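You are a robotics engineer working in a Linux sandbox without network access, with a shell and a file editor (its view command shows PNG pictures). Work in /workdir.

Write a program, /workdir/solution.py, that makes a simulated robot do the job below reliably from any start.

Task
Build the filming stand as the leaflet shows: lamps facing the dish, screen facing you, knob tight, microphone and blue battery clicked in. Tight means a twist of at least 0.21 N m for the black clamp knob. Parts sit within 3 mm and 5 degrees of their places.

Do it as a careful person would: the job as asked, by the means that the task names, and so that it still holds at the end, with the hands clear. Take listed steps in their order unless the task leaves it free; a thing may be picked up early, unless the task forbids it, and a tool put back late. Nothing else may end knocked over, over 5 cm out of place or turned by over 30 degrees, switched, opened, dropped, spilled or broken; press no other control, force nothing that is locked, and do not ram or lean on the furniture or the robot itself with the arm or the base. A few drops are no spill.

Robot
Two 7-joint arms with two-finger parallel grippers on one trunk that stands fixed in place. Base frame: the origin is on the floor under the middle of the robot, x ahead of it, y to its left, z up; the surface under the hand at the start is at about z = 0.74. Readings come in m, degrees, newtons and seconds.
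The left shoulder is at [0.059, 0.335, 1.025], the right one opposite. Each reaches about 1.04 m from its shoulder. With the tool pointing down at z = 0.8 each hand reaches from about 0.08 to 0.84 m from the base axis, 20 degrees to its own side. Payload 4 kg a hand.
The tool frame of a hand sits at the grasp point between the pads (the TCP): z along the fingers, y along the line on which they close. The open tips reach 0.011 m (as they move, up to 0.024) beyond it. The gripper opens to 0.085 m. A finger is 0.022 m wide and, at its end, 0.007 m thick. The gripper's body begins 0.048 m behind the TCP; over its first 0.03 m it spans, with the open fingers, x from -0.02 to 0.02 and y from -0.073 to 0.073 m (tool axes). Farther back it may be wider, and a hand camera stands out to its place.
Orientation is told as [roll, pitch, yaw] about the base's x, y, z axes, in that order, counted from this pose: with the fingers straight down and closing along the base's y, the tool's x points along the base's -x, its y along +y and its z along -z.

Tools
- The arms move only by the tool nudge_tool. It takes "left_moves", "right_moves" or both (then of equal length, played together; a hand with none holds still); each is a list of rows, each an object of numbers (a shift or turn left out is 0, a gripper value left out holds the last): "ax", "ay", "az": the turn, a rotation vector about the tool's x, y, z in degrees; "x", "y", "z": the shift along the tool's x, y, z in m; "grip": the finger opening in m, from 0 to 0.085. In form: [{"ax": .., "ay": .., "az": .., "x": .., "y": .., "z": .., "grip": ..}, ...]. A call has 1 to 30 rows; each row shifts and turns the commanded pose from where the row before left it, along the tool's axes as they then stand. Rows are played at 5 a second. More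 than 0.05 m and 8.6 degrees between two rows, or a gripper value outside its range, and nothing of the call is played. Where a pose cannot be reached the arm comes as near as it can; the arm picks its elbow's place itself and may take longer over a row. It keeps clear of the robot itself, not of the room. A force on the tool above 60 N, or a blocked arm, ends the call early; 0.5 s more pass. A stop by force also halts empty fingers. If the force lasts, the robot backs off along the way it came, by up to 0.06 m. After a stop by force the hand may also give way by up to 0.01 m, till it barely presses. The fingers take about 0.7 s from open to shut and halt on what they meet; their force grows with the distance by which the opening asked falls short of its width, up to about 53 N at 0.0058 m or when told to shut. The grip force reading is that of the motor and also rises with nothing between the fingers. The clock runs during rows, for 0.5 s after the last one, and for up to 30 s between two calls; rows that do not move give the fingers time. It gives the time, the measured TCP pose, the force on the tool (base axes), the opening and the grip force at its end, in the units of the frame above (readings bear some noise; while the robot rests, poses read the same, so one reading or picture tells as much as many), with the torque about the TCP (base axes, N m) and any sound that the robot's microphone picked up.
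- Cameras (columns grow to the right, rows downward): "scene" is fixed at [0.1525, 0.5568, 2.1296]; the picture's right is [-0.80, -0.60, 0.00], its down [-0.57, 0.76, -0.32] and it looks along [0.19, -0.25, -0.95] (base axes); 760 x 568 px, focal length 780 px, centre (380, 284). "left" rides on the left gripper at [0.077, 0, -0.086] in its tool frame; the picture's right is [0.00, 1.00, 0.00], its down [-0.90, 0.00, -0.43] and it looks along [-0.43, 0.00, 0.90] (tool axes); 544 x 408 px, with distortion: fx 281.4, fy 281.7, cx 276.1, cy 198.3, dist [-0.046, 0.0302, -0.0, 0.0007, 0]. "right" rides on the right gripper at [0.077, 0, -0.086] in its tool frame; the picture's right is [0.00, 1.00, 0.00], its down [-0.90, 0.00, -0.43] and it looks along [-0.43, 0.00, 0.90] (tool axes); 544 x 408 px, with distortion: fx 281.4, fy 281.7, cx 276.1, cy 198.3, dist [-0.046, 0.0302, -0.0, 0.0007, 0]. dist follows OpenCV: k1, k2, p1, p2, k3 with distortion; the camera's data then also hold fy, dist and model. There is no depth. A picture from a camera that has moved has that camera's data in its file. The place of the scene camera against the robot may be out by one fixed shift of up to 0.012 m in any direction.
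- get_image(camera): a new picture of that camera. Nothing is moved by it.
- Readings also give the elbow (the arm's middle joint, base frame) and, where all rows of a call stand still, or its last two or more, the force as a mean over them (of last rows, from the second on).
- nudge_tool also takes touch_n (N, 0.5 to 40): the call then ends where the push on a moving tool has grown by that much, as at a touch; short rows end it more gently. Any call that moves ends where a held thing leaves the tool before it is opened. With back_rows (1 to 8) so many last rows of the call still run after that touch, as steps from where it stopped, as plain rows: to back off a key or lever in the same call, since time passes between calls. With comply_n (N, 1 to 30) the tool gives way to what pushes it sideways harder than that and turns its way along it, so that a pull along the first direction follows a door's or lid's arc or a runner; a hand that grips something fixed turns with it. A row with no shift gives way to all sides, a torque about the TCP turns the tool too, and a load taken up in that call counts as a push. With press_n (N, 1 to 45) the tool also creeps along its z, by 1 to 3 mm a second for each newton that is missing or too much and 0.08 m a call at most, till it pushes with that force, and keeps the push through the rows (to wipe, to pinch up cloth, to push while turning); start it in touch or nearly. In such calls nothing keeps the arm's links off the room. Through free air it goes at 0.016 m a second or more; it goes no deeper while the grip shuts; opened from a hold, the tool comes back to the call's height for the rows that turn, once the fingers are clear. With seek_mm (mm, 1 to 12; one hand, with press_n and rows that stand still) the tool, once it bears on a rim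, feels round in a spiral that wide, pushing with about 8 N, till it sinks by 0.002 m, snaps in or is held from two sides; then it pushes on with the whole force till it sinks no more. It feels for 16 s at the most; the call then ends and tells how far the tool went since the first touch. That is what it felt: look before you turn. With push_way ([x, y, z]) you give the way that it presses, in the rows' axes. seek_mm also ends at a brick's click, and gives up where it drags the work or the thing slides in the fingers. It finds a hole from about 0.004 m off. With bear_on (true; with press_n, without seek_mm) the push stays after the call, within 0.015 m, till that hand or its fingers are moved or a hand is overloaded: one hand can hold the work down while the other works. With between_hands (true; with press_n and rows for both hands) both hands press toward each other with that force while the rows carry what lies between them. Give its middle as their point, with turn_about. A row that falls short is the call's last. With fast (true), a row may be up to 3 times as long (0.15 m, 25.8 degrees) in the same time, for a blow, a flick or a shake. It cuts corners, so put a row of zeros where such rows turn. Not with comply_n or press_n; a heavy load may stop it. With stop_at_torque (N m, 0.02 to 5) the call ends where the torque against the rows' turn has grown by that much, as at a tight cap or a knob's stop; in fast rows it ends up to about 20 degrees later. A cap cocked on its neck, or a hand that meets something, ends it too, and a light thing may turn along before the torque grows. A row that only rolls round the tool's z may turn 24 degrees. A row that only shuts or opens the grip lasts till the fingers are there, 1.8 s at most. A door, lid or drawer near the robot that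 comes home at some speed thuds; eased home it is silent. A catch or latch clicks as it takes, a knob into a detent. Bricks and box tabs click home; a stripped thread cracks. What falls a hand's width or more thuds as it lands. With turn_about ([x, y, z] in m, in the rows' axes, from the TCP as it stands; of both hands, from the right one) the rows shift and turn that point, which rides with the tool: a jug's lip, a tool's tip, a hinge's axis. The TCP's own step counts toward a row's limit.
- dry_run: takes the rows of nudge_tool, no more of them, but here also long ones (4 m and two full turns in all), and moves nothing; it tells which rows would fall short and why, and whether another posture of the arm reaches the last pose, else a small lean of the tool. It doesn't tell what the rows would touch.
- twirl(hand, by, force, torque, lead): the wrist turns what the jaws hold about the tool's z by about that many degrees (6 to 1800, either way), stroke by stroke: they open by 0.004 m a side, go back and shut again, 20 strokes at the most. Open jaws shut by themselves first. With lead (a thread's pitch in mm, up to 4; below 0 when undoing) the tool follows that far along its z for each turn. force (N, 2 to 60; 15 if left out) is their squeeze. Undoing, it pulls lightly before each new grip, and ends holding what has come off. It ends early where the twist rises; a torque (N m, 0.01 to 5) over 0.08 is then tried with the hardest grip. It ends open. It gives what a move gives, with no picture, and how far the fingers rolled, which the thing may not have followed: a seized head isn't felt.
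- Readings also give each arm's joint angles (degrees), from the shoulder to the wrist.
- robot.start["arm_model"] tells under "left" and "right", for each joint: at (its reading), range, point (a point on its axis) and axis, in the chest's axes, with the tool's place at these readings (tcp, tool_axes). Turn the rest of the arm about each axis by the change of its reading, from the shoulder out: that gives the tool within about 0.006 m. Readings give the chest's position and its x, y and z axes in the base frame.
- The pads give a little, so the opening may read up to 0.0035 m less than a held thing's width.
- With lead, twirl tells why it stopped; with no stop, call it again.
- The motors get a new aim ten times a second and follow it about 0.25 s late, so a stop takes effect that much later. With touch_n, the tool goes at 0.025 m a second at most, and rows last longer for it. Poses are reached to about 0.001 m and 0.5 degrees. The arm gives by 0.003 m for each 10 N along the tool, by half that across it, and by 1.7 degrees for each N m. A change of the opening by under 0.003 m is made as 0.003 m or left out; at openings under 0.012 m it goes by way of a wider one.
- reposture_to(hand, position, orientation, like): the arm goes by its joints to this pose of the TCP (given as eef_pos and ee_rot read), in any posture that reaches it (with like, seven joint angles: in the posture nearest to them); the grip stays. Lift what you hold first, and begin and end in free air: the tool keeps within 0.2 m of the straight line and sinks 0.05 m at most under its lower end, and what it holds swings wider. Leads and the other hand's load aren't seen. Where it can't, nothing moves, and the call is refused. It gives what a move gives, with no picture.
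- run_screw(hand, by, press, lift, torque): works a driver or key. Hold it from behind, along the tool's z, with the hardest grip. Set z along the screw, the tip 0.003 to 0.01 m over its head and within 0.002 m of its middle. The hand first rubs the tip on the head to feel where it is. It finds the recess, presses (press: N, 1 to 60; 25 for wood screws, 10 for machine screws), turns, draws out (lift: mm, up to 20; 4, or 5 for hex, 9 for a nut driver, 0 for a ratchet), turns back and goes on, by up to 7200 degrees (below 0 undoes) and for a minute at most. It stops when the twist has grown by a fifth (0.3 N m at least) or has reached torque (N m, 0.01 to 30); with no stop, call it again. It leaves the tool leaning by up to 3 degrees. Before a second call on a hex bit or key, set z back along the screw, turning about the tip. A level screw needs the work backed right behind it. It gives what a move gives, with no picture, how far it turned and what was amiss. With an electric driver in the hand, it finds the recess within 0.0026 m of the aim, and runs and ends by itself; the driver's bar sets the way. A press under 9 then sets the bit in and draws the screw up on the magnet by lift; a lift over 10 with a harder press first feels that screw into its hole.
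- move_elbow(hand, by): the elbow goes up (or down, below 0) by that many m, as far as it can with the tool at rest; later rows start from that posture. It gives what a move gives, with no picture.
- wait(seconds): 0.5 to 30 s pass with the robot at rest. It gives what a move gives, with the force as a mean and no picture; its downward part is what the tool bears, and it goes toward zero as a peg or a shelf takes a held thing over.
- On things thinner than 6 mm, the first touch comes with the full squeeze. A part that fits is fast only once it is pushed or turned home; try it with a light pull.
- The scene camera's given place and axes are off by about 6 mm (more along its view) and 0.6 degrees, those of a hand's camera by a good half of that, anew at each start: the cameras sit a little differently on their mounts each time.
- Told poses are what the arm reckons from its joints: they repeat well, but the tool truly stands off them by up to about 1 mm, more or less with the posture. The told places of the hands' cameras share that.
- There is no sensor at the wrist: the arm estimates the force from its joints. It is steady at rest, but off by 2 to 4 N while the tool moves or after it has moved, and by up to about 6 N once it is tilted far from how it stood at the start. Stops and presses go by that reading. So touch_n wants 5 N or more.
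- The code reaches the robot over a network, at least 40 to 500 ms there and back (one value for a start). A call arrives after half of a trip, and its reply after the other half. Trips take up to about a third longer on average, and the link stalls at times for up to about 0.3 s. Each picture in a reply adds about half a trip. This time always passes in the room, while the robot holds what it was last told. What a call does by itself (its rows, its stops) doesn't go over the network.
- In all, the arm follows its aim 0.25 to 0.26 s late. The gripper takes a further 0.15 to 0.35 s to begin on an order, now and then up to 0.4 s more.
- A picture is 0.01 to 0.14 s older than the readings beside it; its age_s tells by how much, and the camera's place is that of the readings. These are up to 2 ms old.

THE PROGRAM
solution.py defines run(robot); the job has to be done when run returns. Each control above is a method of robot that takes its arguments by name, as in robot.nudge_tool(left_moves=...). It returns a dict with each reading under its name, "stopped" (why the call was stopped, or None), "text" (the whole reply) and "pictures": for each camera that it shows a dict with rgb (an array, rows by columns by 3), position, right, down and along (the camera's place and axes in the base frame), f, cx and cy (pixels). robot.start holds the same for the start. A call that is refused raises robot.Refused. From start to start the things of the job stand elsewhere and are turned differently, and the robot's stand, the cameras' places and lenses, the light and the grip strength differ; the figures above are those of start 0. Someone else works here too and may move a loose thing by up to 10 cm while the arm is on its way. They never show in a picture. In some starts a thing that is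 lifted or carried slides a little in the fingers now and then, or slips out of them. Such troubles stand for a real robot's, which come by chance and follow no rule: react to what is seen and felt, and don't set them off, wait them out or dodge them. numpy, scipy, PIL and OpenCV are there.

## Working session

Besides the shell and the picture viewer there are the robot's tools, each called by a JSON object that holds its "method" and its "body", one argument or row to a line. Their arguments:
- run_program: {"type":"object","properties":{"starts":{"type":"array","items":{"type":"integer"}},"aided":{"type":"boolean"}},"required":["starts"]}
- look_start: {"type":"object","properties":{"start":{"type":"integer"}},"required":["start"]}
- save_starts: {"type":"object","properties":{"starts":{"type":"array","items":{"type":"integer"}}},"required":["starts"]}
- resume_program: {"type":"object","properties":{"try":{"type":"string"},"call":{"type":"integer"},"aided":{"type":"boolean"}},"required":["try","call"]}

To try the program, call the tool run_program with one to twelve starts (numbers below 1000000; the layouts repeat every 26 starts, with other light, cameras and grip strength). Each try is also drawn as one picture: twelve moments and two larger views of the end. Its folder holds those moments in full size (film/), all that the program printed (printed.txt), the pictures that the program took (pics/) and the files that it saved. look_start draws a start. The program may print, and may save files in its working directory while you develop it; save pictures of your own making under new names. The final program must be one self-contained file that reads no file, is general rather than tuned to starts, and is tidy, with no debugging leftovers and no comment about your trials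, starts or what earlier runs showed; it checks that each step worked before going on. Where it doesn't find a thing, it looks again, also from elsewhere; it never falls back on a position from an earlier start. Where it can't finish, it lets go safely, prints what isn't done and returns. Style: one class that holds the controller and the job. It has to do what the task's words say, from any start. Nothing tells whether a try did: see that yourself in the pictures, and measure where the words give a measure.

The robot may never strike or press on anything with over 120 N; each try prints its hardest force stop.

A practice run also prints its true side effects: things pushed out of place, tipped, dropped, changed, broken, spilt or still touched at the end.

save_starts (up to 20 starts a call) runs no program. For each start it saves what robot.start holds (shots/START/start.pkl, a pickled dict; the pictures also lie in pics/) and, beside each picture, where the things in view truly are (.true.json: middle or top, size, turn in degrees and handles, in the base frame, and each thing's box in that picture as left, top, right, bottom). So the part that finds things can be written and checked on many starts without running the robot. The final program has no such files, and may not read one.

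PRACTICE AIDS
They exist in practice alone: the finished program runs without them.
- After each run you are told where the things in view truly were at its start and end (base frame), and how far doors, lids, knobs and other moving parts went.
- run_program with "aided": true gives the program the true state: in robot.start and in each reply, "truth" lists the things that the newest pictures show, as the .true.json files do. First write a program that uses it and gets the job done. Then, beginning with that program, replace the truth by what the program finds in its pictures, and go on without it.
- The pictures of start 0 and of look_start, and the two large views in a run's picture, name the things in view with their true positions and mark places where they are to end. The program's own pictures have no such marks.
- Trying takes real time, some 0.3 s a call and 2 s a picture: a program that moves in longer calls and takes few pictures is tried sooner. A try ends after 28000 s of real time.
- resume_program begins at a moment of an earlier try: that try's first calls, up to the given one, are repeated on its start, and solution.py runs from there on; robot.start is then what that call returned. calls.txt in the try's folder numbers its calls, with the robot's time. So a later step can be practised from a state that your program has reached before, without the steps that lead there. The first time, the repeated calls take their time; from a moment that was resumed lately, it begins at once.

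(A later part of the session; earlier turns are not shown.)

```bash
cd /workdir && sed -n 790,1125p src/e_job.py
```

```text
        parts = [part for part in self.parts if part.kind == step.kind and self.is_loose(part)]
        shape, seat = SHAPES[step.kind], self.seat_of(step)
        there = [part for part in parts if part.pose is not None and box_gaps(shape.hull, part.pose, placed(shape.hull, seat))[0] < 0.01]
        return there[:1] or parts

    def plan_step(self, step, detours=3):
        """The loose part that is the easiest to bring to the step's seat, and the plan; clears the way if need be."""
        parts = self.parts_for(step)
        goals = self.seat_of(step) @ SHAPES[step.kind].symmetries
        extra, usable = np.zeros(len(goals)), None
        if step.kind == 'knob':
            poses = grasps_of('knob').pose
            usable = (poses[:, 2, 2] < -0.999) & (np.linalg.norm(poses[:, :2, 3], axis=1) < MM)
        elif step.depth > 0.012:
            goals = np.concatenate([goals, shifted(goals, (step.depth - 0.009) * EZ)])
            extra = np.r_[extra, extra + 1.5]
        planner = functools.partial(self.plan_transfer, goals=goals, extra=extra, usable=usable)
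        seen = [part for part in parts if not part.doubtful]
        plans = sorted(((planner(part), part) for part in seen), key=lambda item: item[0].cost if item[0] else np.inf)
        for plan, part in plans:
            if plan and (plan.cost < 12 or detours == 0):
                return part, plan
            relay = detours and self.plan_relay(part, planner, plan.cost - 5 if plan else np.inf)
            if relay:
                self.set_aside(part, relay)
                return self.plan_step(step, detours - 1)
            if plan:
                return part, plan
        for part in seen if detours else ():
            near = [other for other in self.parts if other is not part and other.pose is not None and self.is_loose(other)]
            near.sort(key=lambda other: box_gaps(other.shape.hull, other.pose, placed(part.shape.hull, part.pose), 0.1)[0])
            for other in near[:3]:
                if planner(part, without=[other]) or self.plan_transfer(part, *self.spare_places(part), without=[other]):
                    self.set_aside(other)
                    return self.plan_step(step, detours - 1)
        for part in parts:
            part.doubtful = True
        raise RuntimeError(f'there is no way to take a {step.kind} to its place')

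    def plan_relay(self, part, planner, most):
        """A plan that lays the part down where the planner then finds a cheaper way for it, or None."""
        goals, extra = self.spare_places(part, 600)
        was, best = part.pose, None
        for goal in best_distinct(part.shape, goals, -extra, 0.08, 12):
            first = self.plan_transfer(part, goal[None], 0)
            part.pose = goal
            then = first and planner(part)
            part.pose = was
            if then and first.cost + then.cost < most:
                best, most = first, first.cost + then.cost
            if most < 9:
                break
        return best

    def hover_pose(self, hand, step, goal):
        """A tool pose over the seat from which the camera sees the host past the held part."""
        part, host = self.held[hand], self.built[step.host]
        obstacles, body = joined(self.scenery(part)), self.body(hand)
        above = cleared(body, goal @ part.grasp.pose, obstacles, step.depth + 0.015)
        back = unit(-above[:3, 0] * (1, 1, 0))
        mouth = apply(host.pose, host.shape.points)
        mouth = mouth[np.argsort(np.linalg.norm(mouth - apply(self.seat_of(step), step.depth * EZ), axis=1))[:80]]
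        best, least = above, np.inf
        for shift, lift in itertools.product((0, 0.015, 0.03, 0.045), (0, 0.02)):
            tool = shifted(above, shift * back + lift * EZ)
            screens = placed(joined([placed(part.shape.hull, inverse(part.grasp.pose)), finger_boxes(part.grasp.width)]), tool)
            cost = boxes_hide(screens, apply(tool, MOUNT[:3, 3]), mouth).mean() + 6 * (shift + lift)
            if cost < least and box_gaps(body, tool, obstacles)[0] > 0.012 and strain(self.arms[hand], tool) < strain(self.arms[hand], above) + 1:
                best, least = tool, cost
        return best

    def look_across(self, hand, step):
        """A list with the other hand's view of the held part, shifted so that it shows the host where that is thought to be."""
        other, host = OTHER[hand], self.built[step.host]
        mouth = apply(step.seat, (step.depth + 0.004) * EZ)
        across = unit(self.tools[hand][:3, 1] * (1, 1, 0))
        views = self.look_at(other, apply(host.pose, mouth), 0.22, [side * across - 0.8 * EZ for side in (-1, 1)])
        self.rest(other)
        for view in views:
            found = refitted(host.shape, host.pose, [view], self.known(host), spreads(0.05, 0.05, 1.5, 0.5), 0.002, SLIDING)
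            if found.edges > 0.3:
                view.camera = shifted(view.camera, apply(host.pose, mouth) - apply(found.pose, mouth))
        return views

    def aim(self, hand, step, goal, both):
        """Looks at the held part and at its host, with one camera or both; returns the part's seat as it now shows."""
        view = self.look(hand)
        self.see_stand(view, step.host)
        self.see_held(hand, [view, *(self.look_across(hand, step) if both else [])])
        return nearest_alike(self.held[hand].shape, self.seat_of(step), goal)

    def insert(self, hand, step, goal):
        """Lowers the held part into its seat, as deep as the fingers may go."""
        part = self.held[hand]
        for _ in range(3):
            self.travel(hand, self.hover_pose(hand, step, goal))
            goal = self.aim(hand, step, goal, False)
            tool, up = goal @ part.grasp.pose, self.seat_of(step)[:3, 2]
            self.shift_to(hand, shifted(tool, (self.tools[hand][:3, 3] - tool[:3, 3]) @ up * up))
            if self.feel_to(hand, shifted(tool, (step.depth + 0.006) * up)) > 0.003:
                self.shift_to(hand, shifted(self.tools[hand], 0.005 * up))
            goal = self.aim(hand, step, goal, True)
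            tool, up = goal @ part.grasp.pose, self.seat_of(step)[:3, 2]
            heights = np.arange(0, max(step.depth - 0.006, MM), MM)
            widths = np.full(len(heights), part.grasp.width)
            free = np.isfinite(crowding(widths, shifted(tool, heights[:, None] * up), *self.scenery(part)))
            if not free.any() and step.kind != 'knob':
                raise RuntimeError(f'the {part.kind} sits too badly in the hand')
            self.shift_to(hand, shifted(tool, (step.depth + 0.003) * up))
            self.clicked = False
            if self.press_in(hand, step, tool, up, heights[np.argmax(free)]):
                return
            self.rise(hand, 0.015)
        raise RuntimeError(f'the {part.kind} does not go into its seat')

    def press_in(self, hand, step, tool, up, lowest):
        """Goes down to the lowest height over `tool`, feeling round for the hole if need be; tells whether the part is in."""
        part = self.held[hand]

        def height():
            return (self.tools[hand][:3, 3] - tool[:3, 3]) @ up

        def lower(force):
            aside = apply(part.pose, part.shape.middle) - apply(tool @ inverse(part.grasp.pose), part.shape.middle)
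            self.feel_to(hand, shifted(tool, aside + ((lowest or -0.002) - aside @ up) * up), force)

        lower(6)
        if step.depth < 0.01:
            return True
        if height() > max(step.depth - 0.007, lowest + 0.002):
            self.play(hand, [{}], press_n=10, seek_mm=3, push_way=(-up @ self.tools[hand][:3, :3]).tolist())
        if lowest + 0.002 < height() < step.depth - 0.001:
            lower(11)
        if height() > max(0.6 * step.depth, lowest + 0.002):
            return False
        if step.clicks and not lowest:
            self.press_to_click(hand, up)
        return True

    def bear_down(self, hand, up, force):
        """Moves the hand's aim by as much as the arm gives, so that it comes to push with about this force."""
        tool = self.tools[hand]
        more = (force - up @ self.readings[f'{hand}_wrist_force']) * GIVE * (1 + (up @ tool[:3, 2]) ** 2) / 2
        self.play(hand, rows_along(tool, straight_way(tool, shifted(tool, -more * up), 0.002)) + [{}] * 3)

    def press_to_click(self, hand, up):
        """Pushes ever harder until a click is heard or the hand sinks too far, and eases off."""
        start = self.tools[hand][:3, 3]
        for force in (18, 26, 34, 42, 49, 51):
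            if not self.clicked and (start - self.tools[hand][:3, 3]) @ up < 0.007:
                self.bear_down(hand, up, force)
        self.bear_down(hand, up, 3)

    def tighten(self, hand):
        """Screws the knob down until the twist has risen to what is asked."""
        knob = self.held.pop(hand)
        knob.doubtful, start = True, self.tools[hand][2, 3]
        for _ in range(6):
            reply = self.call('twirl', hand=hand, by=1800, force=20, torque=KNOB_TWIST, lead=KNOB_PITCH)
            if reply['stopped']:
                break
        knob.pose = shifted(knob.pose, (self.tools[hand][2, 3] - start) * EZ)
        if 'torque asked' not in str(reply['stopped']):
            raise RuntimeError(f'the knob did not get tight: {reply["stopped"]}')

    def push_home(self, part, step):
        """Pushes on the part's top with shut fingertips; returns the hand and the part's height over its seat as felt."""
        seat, height = self.seat_of(step), self.height_over_seat(part, step)
        top = apply(nearest_alike(part.shape, part.pose, seat), step.press)
        yaws = heading(seat[:3, 1]) + np.arange(0, 360, 180 if step.kind in ('head', 'camera') else 30)
        yaw, pitch = np.array(list(itertools.product(yaws, (0, -12, 12, -24, 24)))).T
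        r = tool_rotation(yaw, pitch)
        tools = pose(r, top - r @ (tip_reach(0) * EZ) - 0.011 * np.sign(-r[:, 2, :1] * (pitch != 0)[:, None]) * r[:, :, 0])
        costs = (pitch / 12) ** 2 + crowding(np.zeros(len(tools)), shifted(tools, -(height + MM) * EZ), *self.scenery(part))
        costs = np.array([costs + strain(self.arms[hand], shifted(tools, 0.02 * EZ)) + 3 * np.linalg.norm(self.tools[hand][:3, 3] - top)
                          + (angle_of(inverse(self.tools[hand]) @ tools) / 150) ** 2 for hand in HANDS])
        for h, k in zip(*np.unravel_index(cheapest(costs.ravel(), 30), costs.shape)):
            hand, above = HANDS[h], shifted(tools[k], 0.025 * EZ)
            if self.route_from_rest(hand, above, hand_boxes(0), joined([*self.scenery(), self.resting_boxes(OTHER[hand])])):
                break
        else:
            raise RuntimeError(f'there is no way to push on the {part.kind}')
        self.rest(OTHER[hand])
        if box_gaps(hand_boxes(0), self.tools[hand], self.obstacles(hand))[0] < 0.01:
            self.rise(hand)
        self.grip(hand, 0)
        self.travel(hand, above)
        self.shift_to(hand, shifted(tools[k], 0.01 * EZ))
        home = shifted(tools[k], -height * EZ)
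        self.feel_to(hand, shifted(home, -0.006 * EZ), 10)
        if step.clicks:
            self.press_to_click(hand, EZ)
        elif self.tools[hand][2, 3] > home[2, 3] + 0.0015:
            self.bear_down(hand, EZ, 24)
        felt = self.tools[hand][2, 3] - home[2, 3]
        self.shift_to(hand, shifted(self.tools[hand], 0.045 * EZ), 0.012)
        return hand, felt

    def seated_fit(self, part, step, views):
        """The best pose for a part that stands in its seat, upright or leaning in its play, home or not."""
        others = self.known(part)
        play = np.degrees(MM / step.depth) * (np.ptp(part.shape.corners, axis=0) < 0.025)
        leans = pose(np.array([turn(EX, a * play[1]) @ turn(EY, b * play[0]) for a in (0, -1, 1) for b in (0, -1, 1)]))
        pivot = pose(position=step.depth / 2 * EZ)
        heights = pose(position=np.arange(0, step.depth + 0.003, 0.003)[:, None, None] * EZ)
        poses = self.seat_of(step) @ pivot @ leans @ inverse(pivot) @ heights
        scores = overall_scores(part.shape, poses.reshape(-1, 4, 4), views, MM).reshape(poses.shape[:2]) - 0.01 * angle_of(leans)
        poses = [poses[k, np.argmax(scores[k])] for k in np.unique([0, np.argmax(scores.max(1))])]
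        poses = [fitted(part.shape, t, views, others, spreads(1.5, 2, 0.7, 1), 3, about=t[:3, 3]) for t in poses]
        home, *raised = [judged(part.shape, t, views, others) for t in poses]
        return raised[0] if raised and raised[0].evidence > 1.15 * home.evidence + 5 else home

    def look_in_seat(self, part, step):
        """Looks from several sides whether a part that was let go of at its seat stands in it."""
        middle = apply(self.seat_of(step), part.shape.middle)
        found = self.seated_fit(part, step, self.look_round(middle, 0.24, 3, 35))
        if found.edges > 0.3 and found.colours > 0.3:
            part.pose, part.doubtful = found.pose, False

    def see_seated(self, hand, part, step):
        """Looks at a part that has just been let go of, and returns how far above its seat it stands."""
        part.doubtful = True
        if self.opening(hand) < OPEN - 0.005 and box_gaps(hand_boxes(OPEN), self.tools[hand], self.obstacles(hand))[0] > 0.008:
            self.grip(hand, OPEN)
        view = self.look(hand)
        self.see_stand(view, step.host)
        found = self.seated_fit(part, step, [view])
        if found.edges > 0.4 and found.colours > 0.4:
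            part.pose, part.doubtful = found.pose, False
        else:
            self.look_in_seat(part, step)
        if part.doubtful:
            raise RuntimeError(f'the {part.kind} does not show in its seat')
        return self.height_over_seat(part, step)

    def fit_part(self, step):
        """One step of the leaflet: fetches the part, puts it in, drives it home and checks it."""
        part = self.parts_for(step)[0]
        height = np.inf if part.doubtful else self.height_over_seat(part, step)
        if step.kind == 'knob' or part.jammed or height > step.depth - 0.004:
            part, plan = self.plan_step(step)
            on_thread = step.kind == 'knob' and height < step.depth - 0.0015
            hand = self.take(part, plan) if on_thread else self.fetch(part, plan)
            if not on_thread:
                self.insert(hand, step, plan.goal)
            if step.kind == 'knob':
                self.tighten(hand)
            else:
                self.let_go(hand)
            part.doubtful, part.jammed = True, False
            self.rise(hand, 0.04)
            height = self.see_seated(hand, part, step)
        self.finish_part(part, step, height)

    def finish_part(self, part, step, height):
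        """Pushes a part home if it stands proud of its seat or hasn't clicked, and notes it as built."""
        if step.kind not in ('dish', 'knob') and np.isfinite(height) and (height > 0.002 or step.clicks and not self.clicked):
            hand, felt = self.push_home(part, step)
            height = self.see_seated(hand, part, step)
            if abs(felt) < 0.002 and np.isfinite(height):
                part.pose, height = shifted(part.pose, -height * EZ), 0
        if height > (0.005 if step.kind == 'dish' else 0.003):
            part.jammed = not (step.clicks and self.clicked)
            raise RuntimeError(f'the {part.kind} is not home')
        if step.clicks and not self.clicked:
            raise RuntimeError(f'the {part.kind} did not click')
        part.pose = shifted(part.pose, -height * EZ)
        self.built[step.name] = part

    def settle_doubts(self, step):
        """Looks again for the loose parts that may have moved, and for those that the step needs and were not found."""
        for part in self.parts:
            wanted = step is not None and part.kind == step.kind
            if part.doubtful and self.is_loose(part) and (wanted or part.pose is not None):
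                if wanted and part.pose is not None and np.isfinite(self.height_over_seat(part, step)):
                    self.look_in_seat(part, step)
                if part.doubtful:
                    self.find_again(part)

    def persist(self, name, action, step=None):
        """Tries an action a few times, freeing the hands and looking again after each trouble."""
        self.tried = {hand: [] for hand in HANDS}
        for attempt in range(7):
            try:
                if attempt:
                    self.clear_hands()
                if not self.held:
                    if self.built['base'].doubtful or attempt in (2, 5):
                        self.find_base_again()
                    self.settle_doubts(step)
                    return action()
            except RuntimeError as trouble:
                print(f'{name}: {trouble}')
        raise RuntimeError(f'gave up on the {name}')

    def check_stand(self):
        """Looks round the finished stand, and counts as loose what clearly no longer shows in its seat."""
        views = self.look_round(self.built['base'].pose[:3, 3] + 0.1 * EZ, 0.32, 6, 40)
        results = [self.seated_fit(self.built[step.name], step, views) for step in STEPS]
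        for step, found in zip(STEPS, results):
            if step.host not in self.built or found.due > 200 and found.edges < 0.15 and found.colours < 0.25:
                self.built.pop(step.name).doubtful = True

    def build(self):
        self.find_everything()
        try:
            self.persist('base', self.place_base)
        except RuntimeError as trouble:
            print(trouble)
        for _ in range(2):
            for step in STEPS:
                if step.name not in self.built:
                    self.persist(step.name, functools.partial(self.fit_part, step), step)
            self.check_stand()
            if all(step.name in self.built for step in STEPS):
                break

    def run(self):
        try:
            self.build()
        except RuntimeError as trouble:
            print(trouble)
        for _ in range(3):
            self.clear_hands()
        undone = [step.name for step in STEPS if step.name not in self.built]
        if 'base' in self.built and abs(self.base_amiss()) > 20:
            undone.append('turning the screen to the front')
        print('Not done: ' + ', '.join(undone) if undone else 'The filming stand is built.')


def run(robot):
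    StandBuilder(robot).run()
```

```bash
cd /workdir && cat src/c_z_search.py
```

```text
# ---------------------------------------------------------------------------------------------
# Finding things: colours say roughly where, then many poses are tried against the pictures.
# ---------------------------------------------------------------------------------------------

def sphere_points(count):
    heights = 1 - 2 * (np.arange(count) + 0.5) / count
    return turn(EZ, 137.508 * np.arange(count)) @ EX * np.sqrt(1 - heights ** 2)[:, None] + heights[:, None] * EZ


SIGHTS = sphere_points(240).astype(np.float32)
CHANCE = np.random.default_rng(0)


def spaced(weights, count):
    total = np.cumsum(weights)
    return np.searchsorted(total, (np.arange(count) + 0.5) / count * total[-1])


def aspects(shape):
    """For each line of sight, a fixed number of the edge and skin samples that the shape shows along it."""
    if not hasattr(shape, 'aspects'):
        count, rows = 48 if shape.radius < 0.08 else 120, []
        for sight in SIGHTS:
            eye = shape.middle + max(0.3, 3 * shape.radius) * sight
            lengths = facing_weights(shape, eye) * shape.lengths * np.sqrt(1.001 - (shape.tangents @ sight) ** 2)
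            lengths[lengths > 0] *= ~shape_hides(shape, np.eye(4), eye, shape.points[lengths > 0])
            areas = np.maximum(shape.skin_normals @ sight, 0)
            areas[areas > 0] *= ~boxes_hide(shape.solids, eye, shape.skin[areas > 0])
            edges, skin = spaced(lengths, count), spaced(areas, count)
            rows.append((np.vstack([shape.points[edges], shape.skin[skin]]).T, shape.tangents[edges].T,
                         shape.skin_paints[skin], lengths.sum(), areas.sum()))
        points, tangents, paints, lengths, areas = map(np.array, zip(*rows))
        shape.aspects = Record(points=points.astype(np.float32), tangents=tangents.astype(np.float32), paints=paints,
                               lengths=lengths / lengths.mean(), areas=areas / areas.mean(), count=count)
    return shape.aspects


def lookups(view, x, y, depth):
    """Rows and columns for coordinates in the camera's frame, and whether the view shows these points."""
    x, y = x / np.maximum(depth, 1e-3), y / np.maximum(depth, 1e-3)
    square = np.minimum(x * x + y * y, 4)
    gain = 1 + square * (float(view.dist[0]) + square * float(view.dist[1]))
    column, row = [(v * gain * float(f) + float(c + 0.5)).astype(np.int32) for v, f, c in zip((x, y), view.focal, view.centre)]
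    shown = (depth > 0.02) & (column >= 0) & (column < view.size[0]) & (row >= 0) & (row < view.size[1])
    row, column = row * shown, column * shown
    return row, column, shown & (depth < view.blind_depths[row // CELL, column // CELL])


def pose_scores(shape, poses, views, blur):
    """How well each pose goes with the views, by edges (within `blur` metres) and by colours; up to about 1 each."""
    table, totals, weight = aspects(shape), np.zeros((2, len(poses))), np.full(len(poses), 0.3)
    count = table.count
    for view in views:
        local = (inverse(view.camera) @ poses).astype(np.float32)
        r, p = local[:, :3, :3], local[:, :3, 3:]
        aspect = np.argmax((-(np.swapaxes(p, 1, 2) @ r)[:, 0] - shape.middle.astype(np.float32)) @ SIGHTS.T, 1)
        x, y, depth = np.swapaxes(r @ table.points[aspect] + p, 0, 1)
        row, column, shown = lookups(view, x, y, depth)
        tx, ty, tz = np.swapaxes(r @ table.tangents[aspect], 0, 1)
        bins = np.round(np.arctan2(ty * depth[:, :count] - y[:, :count] * tz, tx * depth[:, :count] - x[:, :count] * tz)
                        * np.float32(8 / np.pi)).astype(np.int32) & 7
        spread = np.hypot(1, blur * view.focal[0] / max(np.linalg.norm(p[0]), 0.1))
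        edges = closeness(spread)[view.distances[bins, row[:, :count], column[:, :count]]]
        colours = PAINT_TABLES[table.paints[aspect], view.tones[row[:, count:], column[:, count:]]]
        totals[0] += table.lengths[aspect] * np.mean((edges - 0.3) * shown[:, :count], 1) / 0.7
        totals[1] += table.areas[aspect] * np.mean((colours - 0.5) * shown[:, count:], 1) / 0.5
        weight += shown.mean(1)
    return totals / weight.max()


def overall_scores(shape, poses, views, blur):
    """Edges and colours as one score; the right colour counts little where no edges go with it."""
    edges, colours = pose_scores(shape, poses, views, blur)
    return edges + np.minimum(colours, colours * np.clip(edges + 0.55, 0, 1))


def paint_map(view, paint, known=()):
    """How well each pixel goes with a paint, less what the known things, given as (shape, pose), account for."""
    explained = np.zeros(view.tones.shape, np.float32)
    for shape, t in known:
        if PAINT_TABLES[list(PAINTS).index(paint)] @ shape.tones > 1:
            row, column, shown = lookups(view, *apply(inverse(view.camera) @ t, shape.skin).T)
            cover = np.zeros(view.blind_depths.shape, np.uint8)
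            cover[row[shown] // CELL, column[shown] // CELL] = 1
            cover = cv2.dilate(cover, np.ones((3, 3), np.uint8)).repeat(CELL, 0).repeat(CELL, 1)
            explained = np.maximum(explained, cover * shape.tones[view.tones])
    return PAINT_TABLES[list(PAINTS).index(paint), view.tones] * (1 - explained)


def part_map(view, shape, known, edge):
    """The paint map for a shape, less blobs that are too wide for it and the floor before the table's edge."""
    values, eye = paint_map(view, shape.paint, known), view.camera[:3, 3]
    _, labels, stats, _ = cv2.connectedComponentsWithStats((values > 0.6).astype(np.uint8))
    sheets = stats[:, cv2.CC_STAT_AREA] > (2.2 * shape.radius * view.focal[0] / (eye[2] - TABLE)) ** 2
    floor = (cell_rays(view) - eye) @ np.cross(EY, (edge, 0, TABLE) - eye) > 0
    return values * ~((labels > 0) & sheets[labels] | floor.repeat(CELL, 0).repeat(CELL, 1))


def colour_votes(views, maps, points):
    """The share of the views in which each point lies on a paint, given a map of it for each view."""
    total, count = np.zeros(points.shape[:-1]), np.full(points.shape[:-1], 0.7)
    for view, values in zip(views, maps):
        row, column, shown = lookups(view, *np.moveaxis(apply(inverse(view.camera), points).astype(np.float32), -1, 0))
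        total += values[row, column] * shown
        count += shown
    return total / count


def grid_between(low, high, steps):
    return np.stack(np.meshgrid(*[np.arange(a, b + 1e-6, s) for a, b, s in zip(low, high, steps)], indexing='ij'), -1)


def colour_spots(shape, views, known, low, high):
    """Places between two corners where the views agree on a spot of the shape's paint, the likeliest first."""
    step = np.clip(shape.radius / 6, 0.005, 0.012)
    grid = grid_between(low, high, (step, step, 0.011))
    votes = colour_votes(views, (part_map(view, shape, known, low[0] + 0.01) for view in views), grid) ** 2
    width = 0.4 * shape.radius / step
    field = (cv2.GaussianBlur(votes, (0, 0), width) - 0.7 * cv2.GaussianBlur(votes, (0, 0), 2.5 * width)).reshape(votes.shape)
    first = field.max()
    while field.max() > max(0.15 * first, 0.005):
        spot = grid[np.unravel_index(np.argmax(field), field.shape)]
        field[np.linalg.norm(grid[:, :, 0, :2] - spot[:2], axis=-1) < max(0.8 * shape.radius, 0.02)] = 0
        yield spot


def best_views(views, point, most):
    """Those views that show a point best."""
    def worth(view):
        probes = point + 0.012 * np.vstack([np.eye(3), -np.eye(3)])
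        return lookups(view, *apply(inverse(view.camera), probes).T)[2].mean() ** 2 / np.linalg.norm(view.camera[:3, 3] - point)

    worths = np.array([worth(view) for view in views])
    return [views[k] for k in np.argsort(-worths)[:most] if worths[k] > 0]


def pose_distances(shape, poses, t):
    """How far poses are from t, in metres at the shape's rim; what looks the same counts as the same."""
    shift = np.linalg.norm(apply(poses, shape.middle[None])[:, 0] - apply(t, shape.middle), axis=-1)
    traces = np.einsum('nij,kij->nk', poses[:, :3, :3], t[:3, :3] @ shape.symmetries[:, :3, :3]).max(1)
    return shift + shape.radius * np.sqrt(np.maximum(3 - traces, 0))


def best_distinct(shape, poses, scores, apart, count):
    left, chosen = np.argsort(-scores)[:40 * count], []
    while len(left) and len(chosen) < count:
        chosen.append(left[0])
        left = left[pose_distances(shape, poses[left], poses[left[0]]) > apart]
    return poses[chosen]


def scattered(shape, poses, count, size, freedom):
    """Copies of the poses, turned and shifted at random by about `size` metres along the free axes."""
    poses = np.repeat(poses, count, 0)
    changes = CHANCE.normal(size=(len(poses), 6)) * size * CHANCE.uniform(0.2, 1.2, (len(poses), 1)) @ freedom
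    changes[::count] = 0
    r = Rotation.from_rotvec(changes[:, :3] * 1.3 / shape.radius).as_matrix() @ poses[:, :3, :3]
    return pose(r, apply(poses, shape.middle[None])[:, 0] + changes[:, 3:] - r @ shape.middle)


ON_TABLE, SLIDING, ANYHOW = np.diag([0.0, 0, 1, 1, 1, 0]), np.diag([0, 0, 0.1, 1, 1, 0]), np.eye(6)


def narrowed(shape, poses, views, size, freedom, count=3):
    """The few best poses that a search with ever smaller steps reaches from the given ones."""
    for keep in (30, 22, 16, 12, 8, 6, count):
        scores = overall_scores(shape, poses, views, 0.6 * size)
        best = best_distinct(shape, poses, scores, 0.3 * shape.radius, keep)
        poses, size = scattered(shape, best, 400 // keep, size, freedom), max(0.68 * size, 0.7 * MM)
    return best


FACES = np.array([swing(way, EZ) for way in (EZ, -EZ, EX, -EX, EY, -EY)])
QUARTER_TURNS = np.concatenate([turn(EZ, yaw) @ FACES for yaw in (0, 90, 180, 270)])


def floor_heights(known, points):
    """The height of the table, or of the board that lies on it, under each point."""
    heights = np.full(len(points), TABLE)
    for shape, t in known:
        if shape.floor:
            heights[(np.abs(apply(inverse(t), points)[:, :2]) < shape.hull.halves[0, :2]).all(1)] = TABLE + shape.floor
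    return heights


def lying_poses(shape, yaw_step):
    """The different ways in which a shape lies flat at height 0, with its middle over the origin."""
    poses = []
    for face, yaw in itertools.product(FACES, range(0, 360, yaw_step)):
        r = turn(EZ, yaw) @ face
        t = pose(r, -((shape.corners - shape.middle) @ face[2]).min() * EZ - r @ shape.middle)
        if not poses or pose_distances(shape, np.array(poses), t).min() > 0.14 * shape.radius:
            poses.append(t)
    return np.array(poses)


def swept_spots(shape, views, known, low, high):
    """Places where the shape fits best when it is tried all over whatever has its paint."""
    step, lying = max(0.22 * shape.radius, 0.006), lying_poses(shape, 20)
    points = grid_between(low, high, (step, step, 1)).reshape(-1, 3)
    points[:, 2] = floor_heights(known, points)
    parts = [item for item in known if not item[0].floor]
    points = points[colour_votes(views, (paint_map(view, shape.paint, parts) for view in views), points + 0.01 * EZ) > 0.3]
    tiles, scores = (points[:, :2] // 0.08) @ (1, 100), np.zeros(len(points))
    for tile in np.unique(tiles):
        here = points[tiles == tile]
        poses = shifted(lying, here[:, None]).reshape(-1, 4, 4)
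        near = best_views(views, here.mean(0), 6)
        scores[tiles == tile] = overall_scores(shape, poses, near, 0.45 * step).reshape(len(here), -1).max(1)
    while scores.max(initial=0) > 0.3:
        spot = points[np.argmax(scores)]
        scores[np.linalg.norm(points - spot, axis=1) < 0.8 * shape.radius] = 0
        yield spot + 0.015 * EZ


def judged(shape, t, views, others=()):
    """The evidence for a pose, and the shares of its edges and of its colours that the views bear out."""
    due, found = edge_match(shape, t, views, others)
    shown = matching = 0
    for view in views:
        eye = view.camera[:3, 3]
        points = apply(t, shape.skin)
        areas = np.sum(unit(eye - points) * (shape.skin_normals @ t[:3, :3].T), 1)
        row, column, seen = lookups(view, *apply(inverse(view.camera), points).T)
        index = np.nonzero(seen & (areas > 0))[0]
        index = index[::len(index) // 250 + 1]
        index = index[~hidden(view, points[index], others) & ~boxes_hide(placed(shape.solids, t), eye, points[index])]
        shown += areas[index].sum()
        matching += areas[index] @ PAINT_TABLES[shape.skin_paints[index], view.tones[row[index], column[index]]]
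    edges, colours = found / (due + 20), matching / (shown + 1)
    return Record(pose=t, due=due, edges=edges, colours=colours, evidence=(found - 0.25 * due) * colours)


def is_plausible(found):
    return found.due > 60 and found.edges > 0.36 and found.colours > 0.45


def is_certain(found):
    return found.due > 300 and found.edges > 0.54 and found.colours > 0.6


def is_settled(found):
    return is_certain(found) and found.lead > 0.25


def fits_from(shape, guesses, views, known, size, freedom=ANYHOW, belief=FREE, count=3):
    """The judged poses that the search and the fit reach from the guesses."""
    poses = narrowed(shape, guesses, views, size, freedom, count)
    return [judged(shape, fitted(shape, t, views, known, belief), views, known) for t in poses]


def best_of(shape, results):
    """The result with the most evidence; its `lead` tells how far ahead of other poses it is."""
    best = max(results, key=lambda found: found.evidence)
    rivals = [found.evidence for found in results if pose_distances(shape, found.pose[None], best.pose)[0] > 0.5 * shape.radius]
    best.lead = 1 - max(rivals + [0]) / max(best.evidence, 1)
    return best


def levelled(shape, t):
    """The rotation nearest to that of t in which a shape lies flat."""
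    r = (t @ shape.symmetries)[:, :3, :3]
    k, axis = np.unravel_index(np.argmax(np.abs(r[:, 2]) - 1e-4 * np.arange(len(r))[:, None]), (len(r), 3))
    return swing(r[k, :, axis] * np.sign(r[k, 2, axis]), EZ) @ t[:3, :3]


def lean_of(shape, t):
    return angle_of(levelled(shape, t).T @ t[:3, :3])


def dropped(shape, t, known):
    """The pose straight above or below t at which the shape touches the table or a board."""
    corners = apply(t, shape.corners)
    return shifted(t, (floor_heights(known, corners) - corners[:, 2]).max() * EZ)


def turned_over(shape, t, turns):
    """Those poses that differ from t, when the shape is turned about its middle in each of the given ways."""
    poses = t @ pose(turns, shape.middle - turns @ shape.middle)
    poses = poses[pose_distances(shape, poses, t) > 0.5 * shape.radius]
    return best_distinct(shape, poses, np.zeros(len(poses)), 0.1 * shape.radius, len(poses))


def laid_flat(shape, found, views, known):
    """A result with the shape flat on its floor, if the views go nearly as well with that; else the result as it is."""
    r, middle = levelled(shape, found.pose), apply(found.pose, shape.middle)
    flat = pose(r, middle - r @ shape.middle)
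    rise = floor_heights(known, middle[None])[0] - apply(flat, shape.corners)[:, 2].min()
    if lean_of(shape, found.pose) > 8 or abs(rise) > 0.005:
        return found
    level = judged(shape, fitted(shape, shifted(flat, rise * EZ), views, known, STANDING), views, known)
    return Record(**{**vars(found), **vars(level)}) if level.evidence > 0.88 * found.evidence - 3 else found


def fit_at(shape, spot, views, known):
    """The best pose round a spot: lying flat, leaning, or one of these another way round."""
    floors = np.unique(floor_heights(known, spot + 0.7 * shape.radius * FACES[:, 2]))
    guesses = np.concatenate([shifted(lying_poses(shape, 10), [*spot[:2], floor]) for floor in floors])
    if spot[2] > floors.max() + shape.radius:
        guesses = np.concatenate([guesses, shifted(guesses, (spot[2] - floors.max() - 0.5 * shape.radius) * EZ)])
    size, results = 0.2 * shape.radius, []
    for spread, freedom in (([0, 0, 0.3, 1, 1, 0], ON_TABLE), ([1.6, 1.6, 0.3, 0.7, 0.7, 0.5], ANYHOW)):
        starts = scattered(shape, guesses, 1200 // len(guesses) + 9, size, np.diag(spread))
        results += fits_from(shape, starts, views, known, size, freedom)
    best = best_of(shape, results)
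    if best.edges > 0.3 or best.edges > 0.18 and best.colours > 0.45:
        others = turned_over(shape, best.pose, QUARTER_TURNS)
        starts = scattered(shape, others, 1400 // len(others), size, np.diag([0.2, 0.2, 0.2, 1, 1, 1]))
        results += fits_from(shape, starts, views, known, 0.6 * size)
        for other in turned_over(shape, best_of(shape, results).pose, turn(np.eye(3), 180)):
            results += [judged(shape, fitted(shape, t, views, known, slide=3), views, known) for t in (other, dropped(shape, other, known))]
        poses, evidence = np.array([found.pose for found in results]), np.array([found.evidence for found in results])
        for t in best_distinct(shape, poses, evidence, 0.5 * shape.radius, 2):
            results += fits_from(shape, scattered(shape, t[None], 500, 0.2 * size, ANYHOW), views, known, 0.2 * size, count=1)
    for found in results:
        found.evidence *= 0.85 if found.pose[2, 3] - dropped(shape, found.pose, known)[2, 3] > 0.003 else 1
    best = best_of(shape, [found for found in results if not is_buried(shape, found.pose, known)] or results)
    return laid_flat(shape, best, views, known)


def is_buried(shape, t, known):
    """Whether a pose would have the shape sunk in the table or in something else."""
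    points = apply(t, shape.skin[::len(shape.skin) // 400 + 1])
    sunk = points[:, 2] < TABLE - 3 * MM
    for other, where in known:
        sunk |= boxes_hold(placed(other.hull if len(other.drums) else other.solids, where), points, 2.5 * MM if other.floor else MM)
        if other is shape and pose_distances(shape, where[None], t)[0] < 0.4 * shape.radius:
            return True
    return sunk.mean() > 0.05


def search(shape, views, known, low, high):
    """The likeliest pose of a loose part between two corners, or None."""
    results = []
    for spot in itertools.chain(*[itertools.islice(spots(shape, views, known, low, high), most)
                                  for spots, most in ((colour_spots, 3), (swept_spots, 6))]):
        near = best_views(views, spot, 8)
        if len(near) > 1:
            found = fit_at(shape, spot, near, known)
            if is_plausible(found) and not is_buried(shape, found.pose, known):
                results.append(found)
                if is_certain(found):
                    break
    return max(results, key=lambda found: found.edges * found.colours * min(found.due, 400), default=None)


def search_board(shape, views, known, low, high):
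    """The likeliest pose of the base or a tray between two corners, or None."""
    best, most = None, 0.68
    for spot in itertools.islice(colour_spots(shape, views, known, [*low, TABLE + 0.012], [*high, TABLE + 0.012]), 4):
        guesses = pose(turn(EZ, np.arange(0, 360, 5)), [*spot[:2], TABLE])
        poses = narrowed(shape, scattered(shape, guesses, 20, 0.25 * shape.radius, SLIDING), views, 0.15 * shape.radius, ON_TABLE)
        edges, colours = pose_scores(shape, poses[:1], views, 0.004)[:, 0]
        if edges > most and colours > 0.1:
            best, most = poses[0], edges
        if most > 0.82:
            break
    return best


def search_leaflet(views, known, about):
    """The leaflet leans back, faces the robot and stands somewhere about a point; None if it doesn't show."""
    shape = SHAPES['leaflet']
    guesses = pose(turn(EZ, np.arange(-130, -49, 5)) @ turn(EX, -30), [*about, TABLE + MM])
    poses = narrowed(shape, scattered(shape, guesses, 200, 0.08, SLIDING), views, 0.03, ON_TABLE)
    along = pose(position=np.arange(-0.25, 0.25, 0.004)[:, None] * EX)
    poses = narrowed(shape, (poses[:, None] @ along).reshape(-1, 4, 4), views, 0.008, ON_TABLE)
    return poses[0] if pose_scores(shape, poses[:1], views, 0.006)[0, 0] > 0.35 else None


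def table_edge(views, low, high):
    """How near to the robot the table's wood reaches between two corners."""
    grid = grid_between([*low, TABLE], [*high, TABLE], (0.004, 0.02, 1))[:, :, 0]
    wooden = np.mean(colour_votes(views, (paint_map(view, 'wood') for view in views), grid) > 0.5, 1) > 0.35
    return grid[np.argmax(wooden), 0, 0] if wooden.any() else high[0]


def across_sight(views, point):
    """A matrix that takes out of a change of pose what the views can't tell: for one view, the shift along its sight."""
    sight = np.r_[0, 0, 0, unit(point - views[0].camera[:3, 3])] * (len(views) == 1)
    return np.eye(6) - np.outer(sight, sight)


def refitted(shape, t, views, known, belief, size, freedom, about=None):
    """A pose measured anew: the fit from where it was, unless a search `size` metres round it does clearly better."""
    near = judged(shape, fitted(shape, t, views, known, belief, 3, about=about), views, known)
    far = narrowed(shape, scattered(shape, t[None], 600, size, freedom), views, 0.5 * size, freedom, 1)[0]
    far = judged(shape, fitted(shape, far, views, known, belief, about=about), views, known)
    best = far if far.evidence > near.evidence + 0.15 * abs(near.evidence) + 5 else near
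    best.moved = pose_distances(shape, best.pose[None], t)[0]
    return best


def nearest_alike(shape, t, like):
    """Of the poses in which a shape looks as it does at t, the one turned most like `like`."""
    alike = t @ shape.symmetries
    t = alike[np.argmin(angle_of(inverse(like) @ alike))]
    return t @ pose(turn(EZ, heading((inverse(t) @ like)[:, 0]))) if shape.folds == ROUND else t
```

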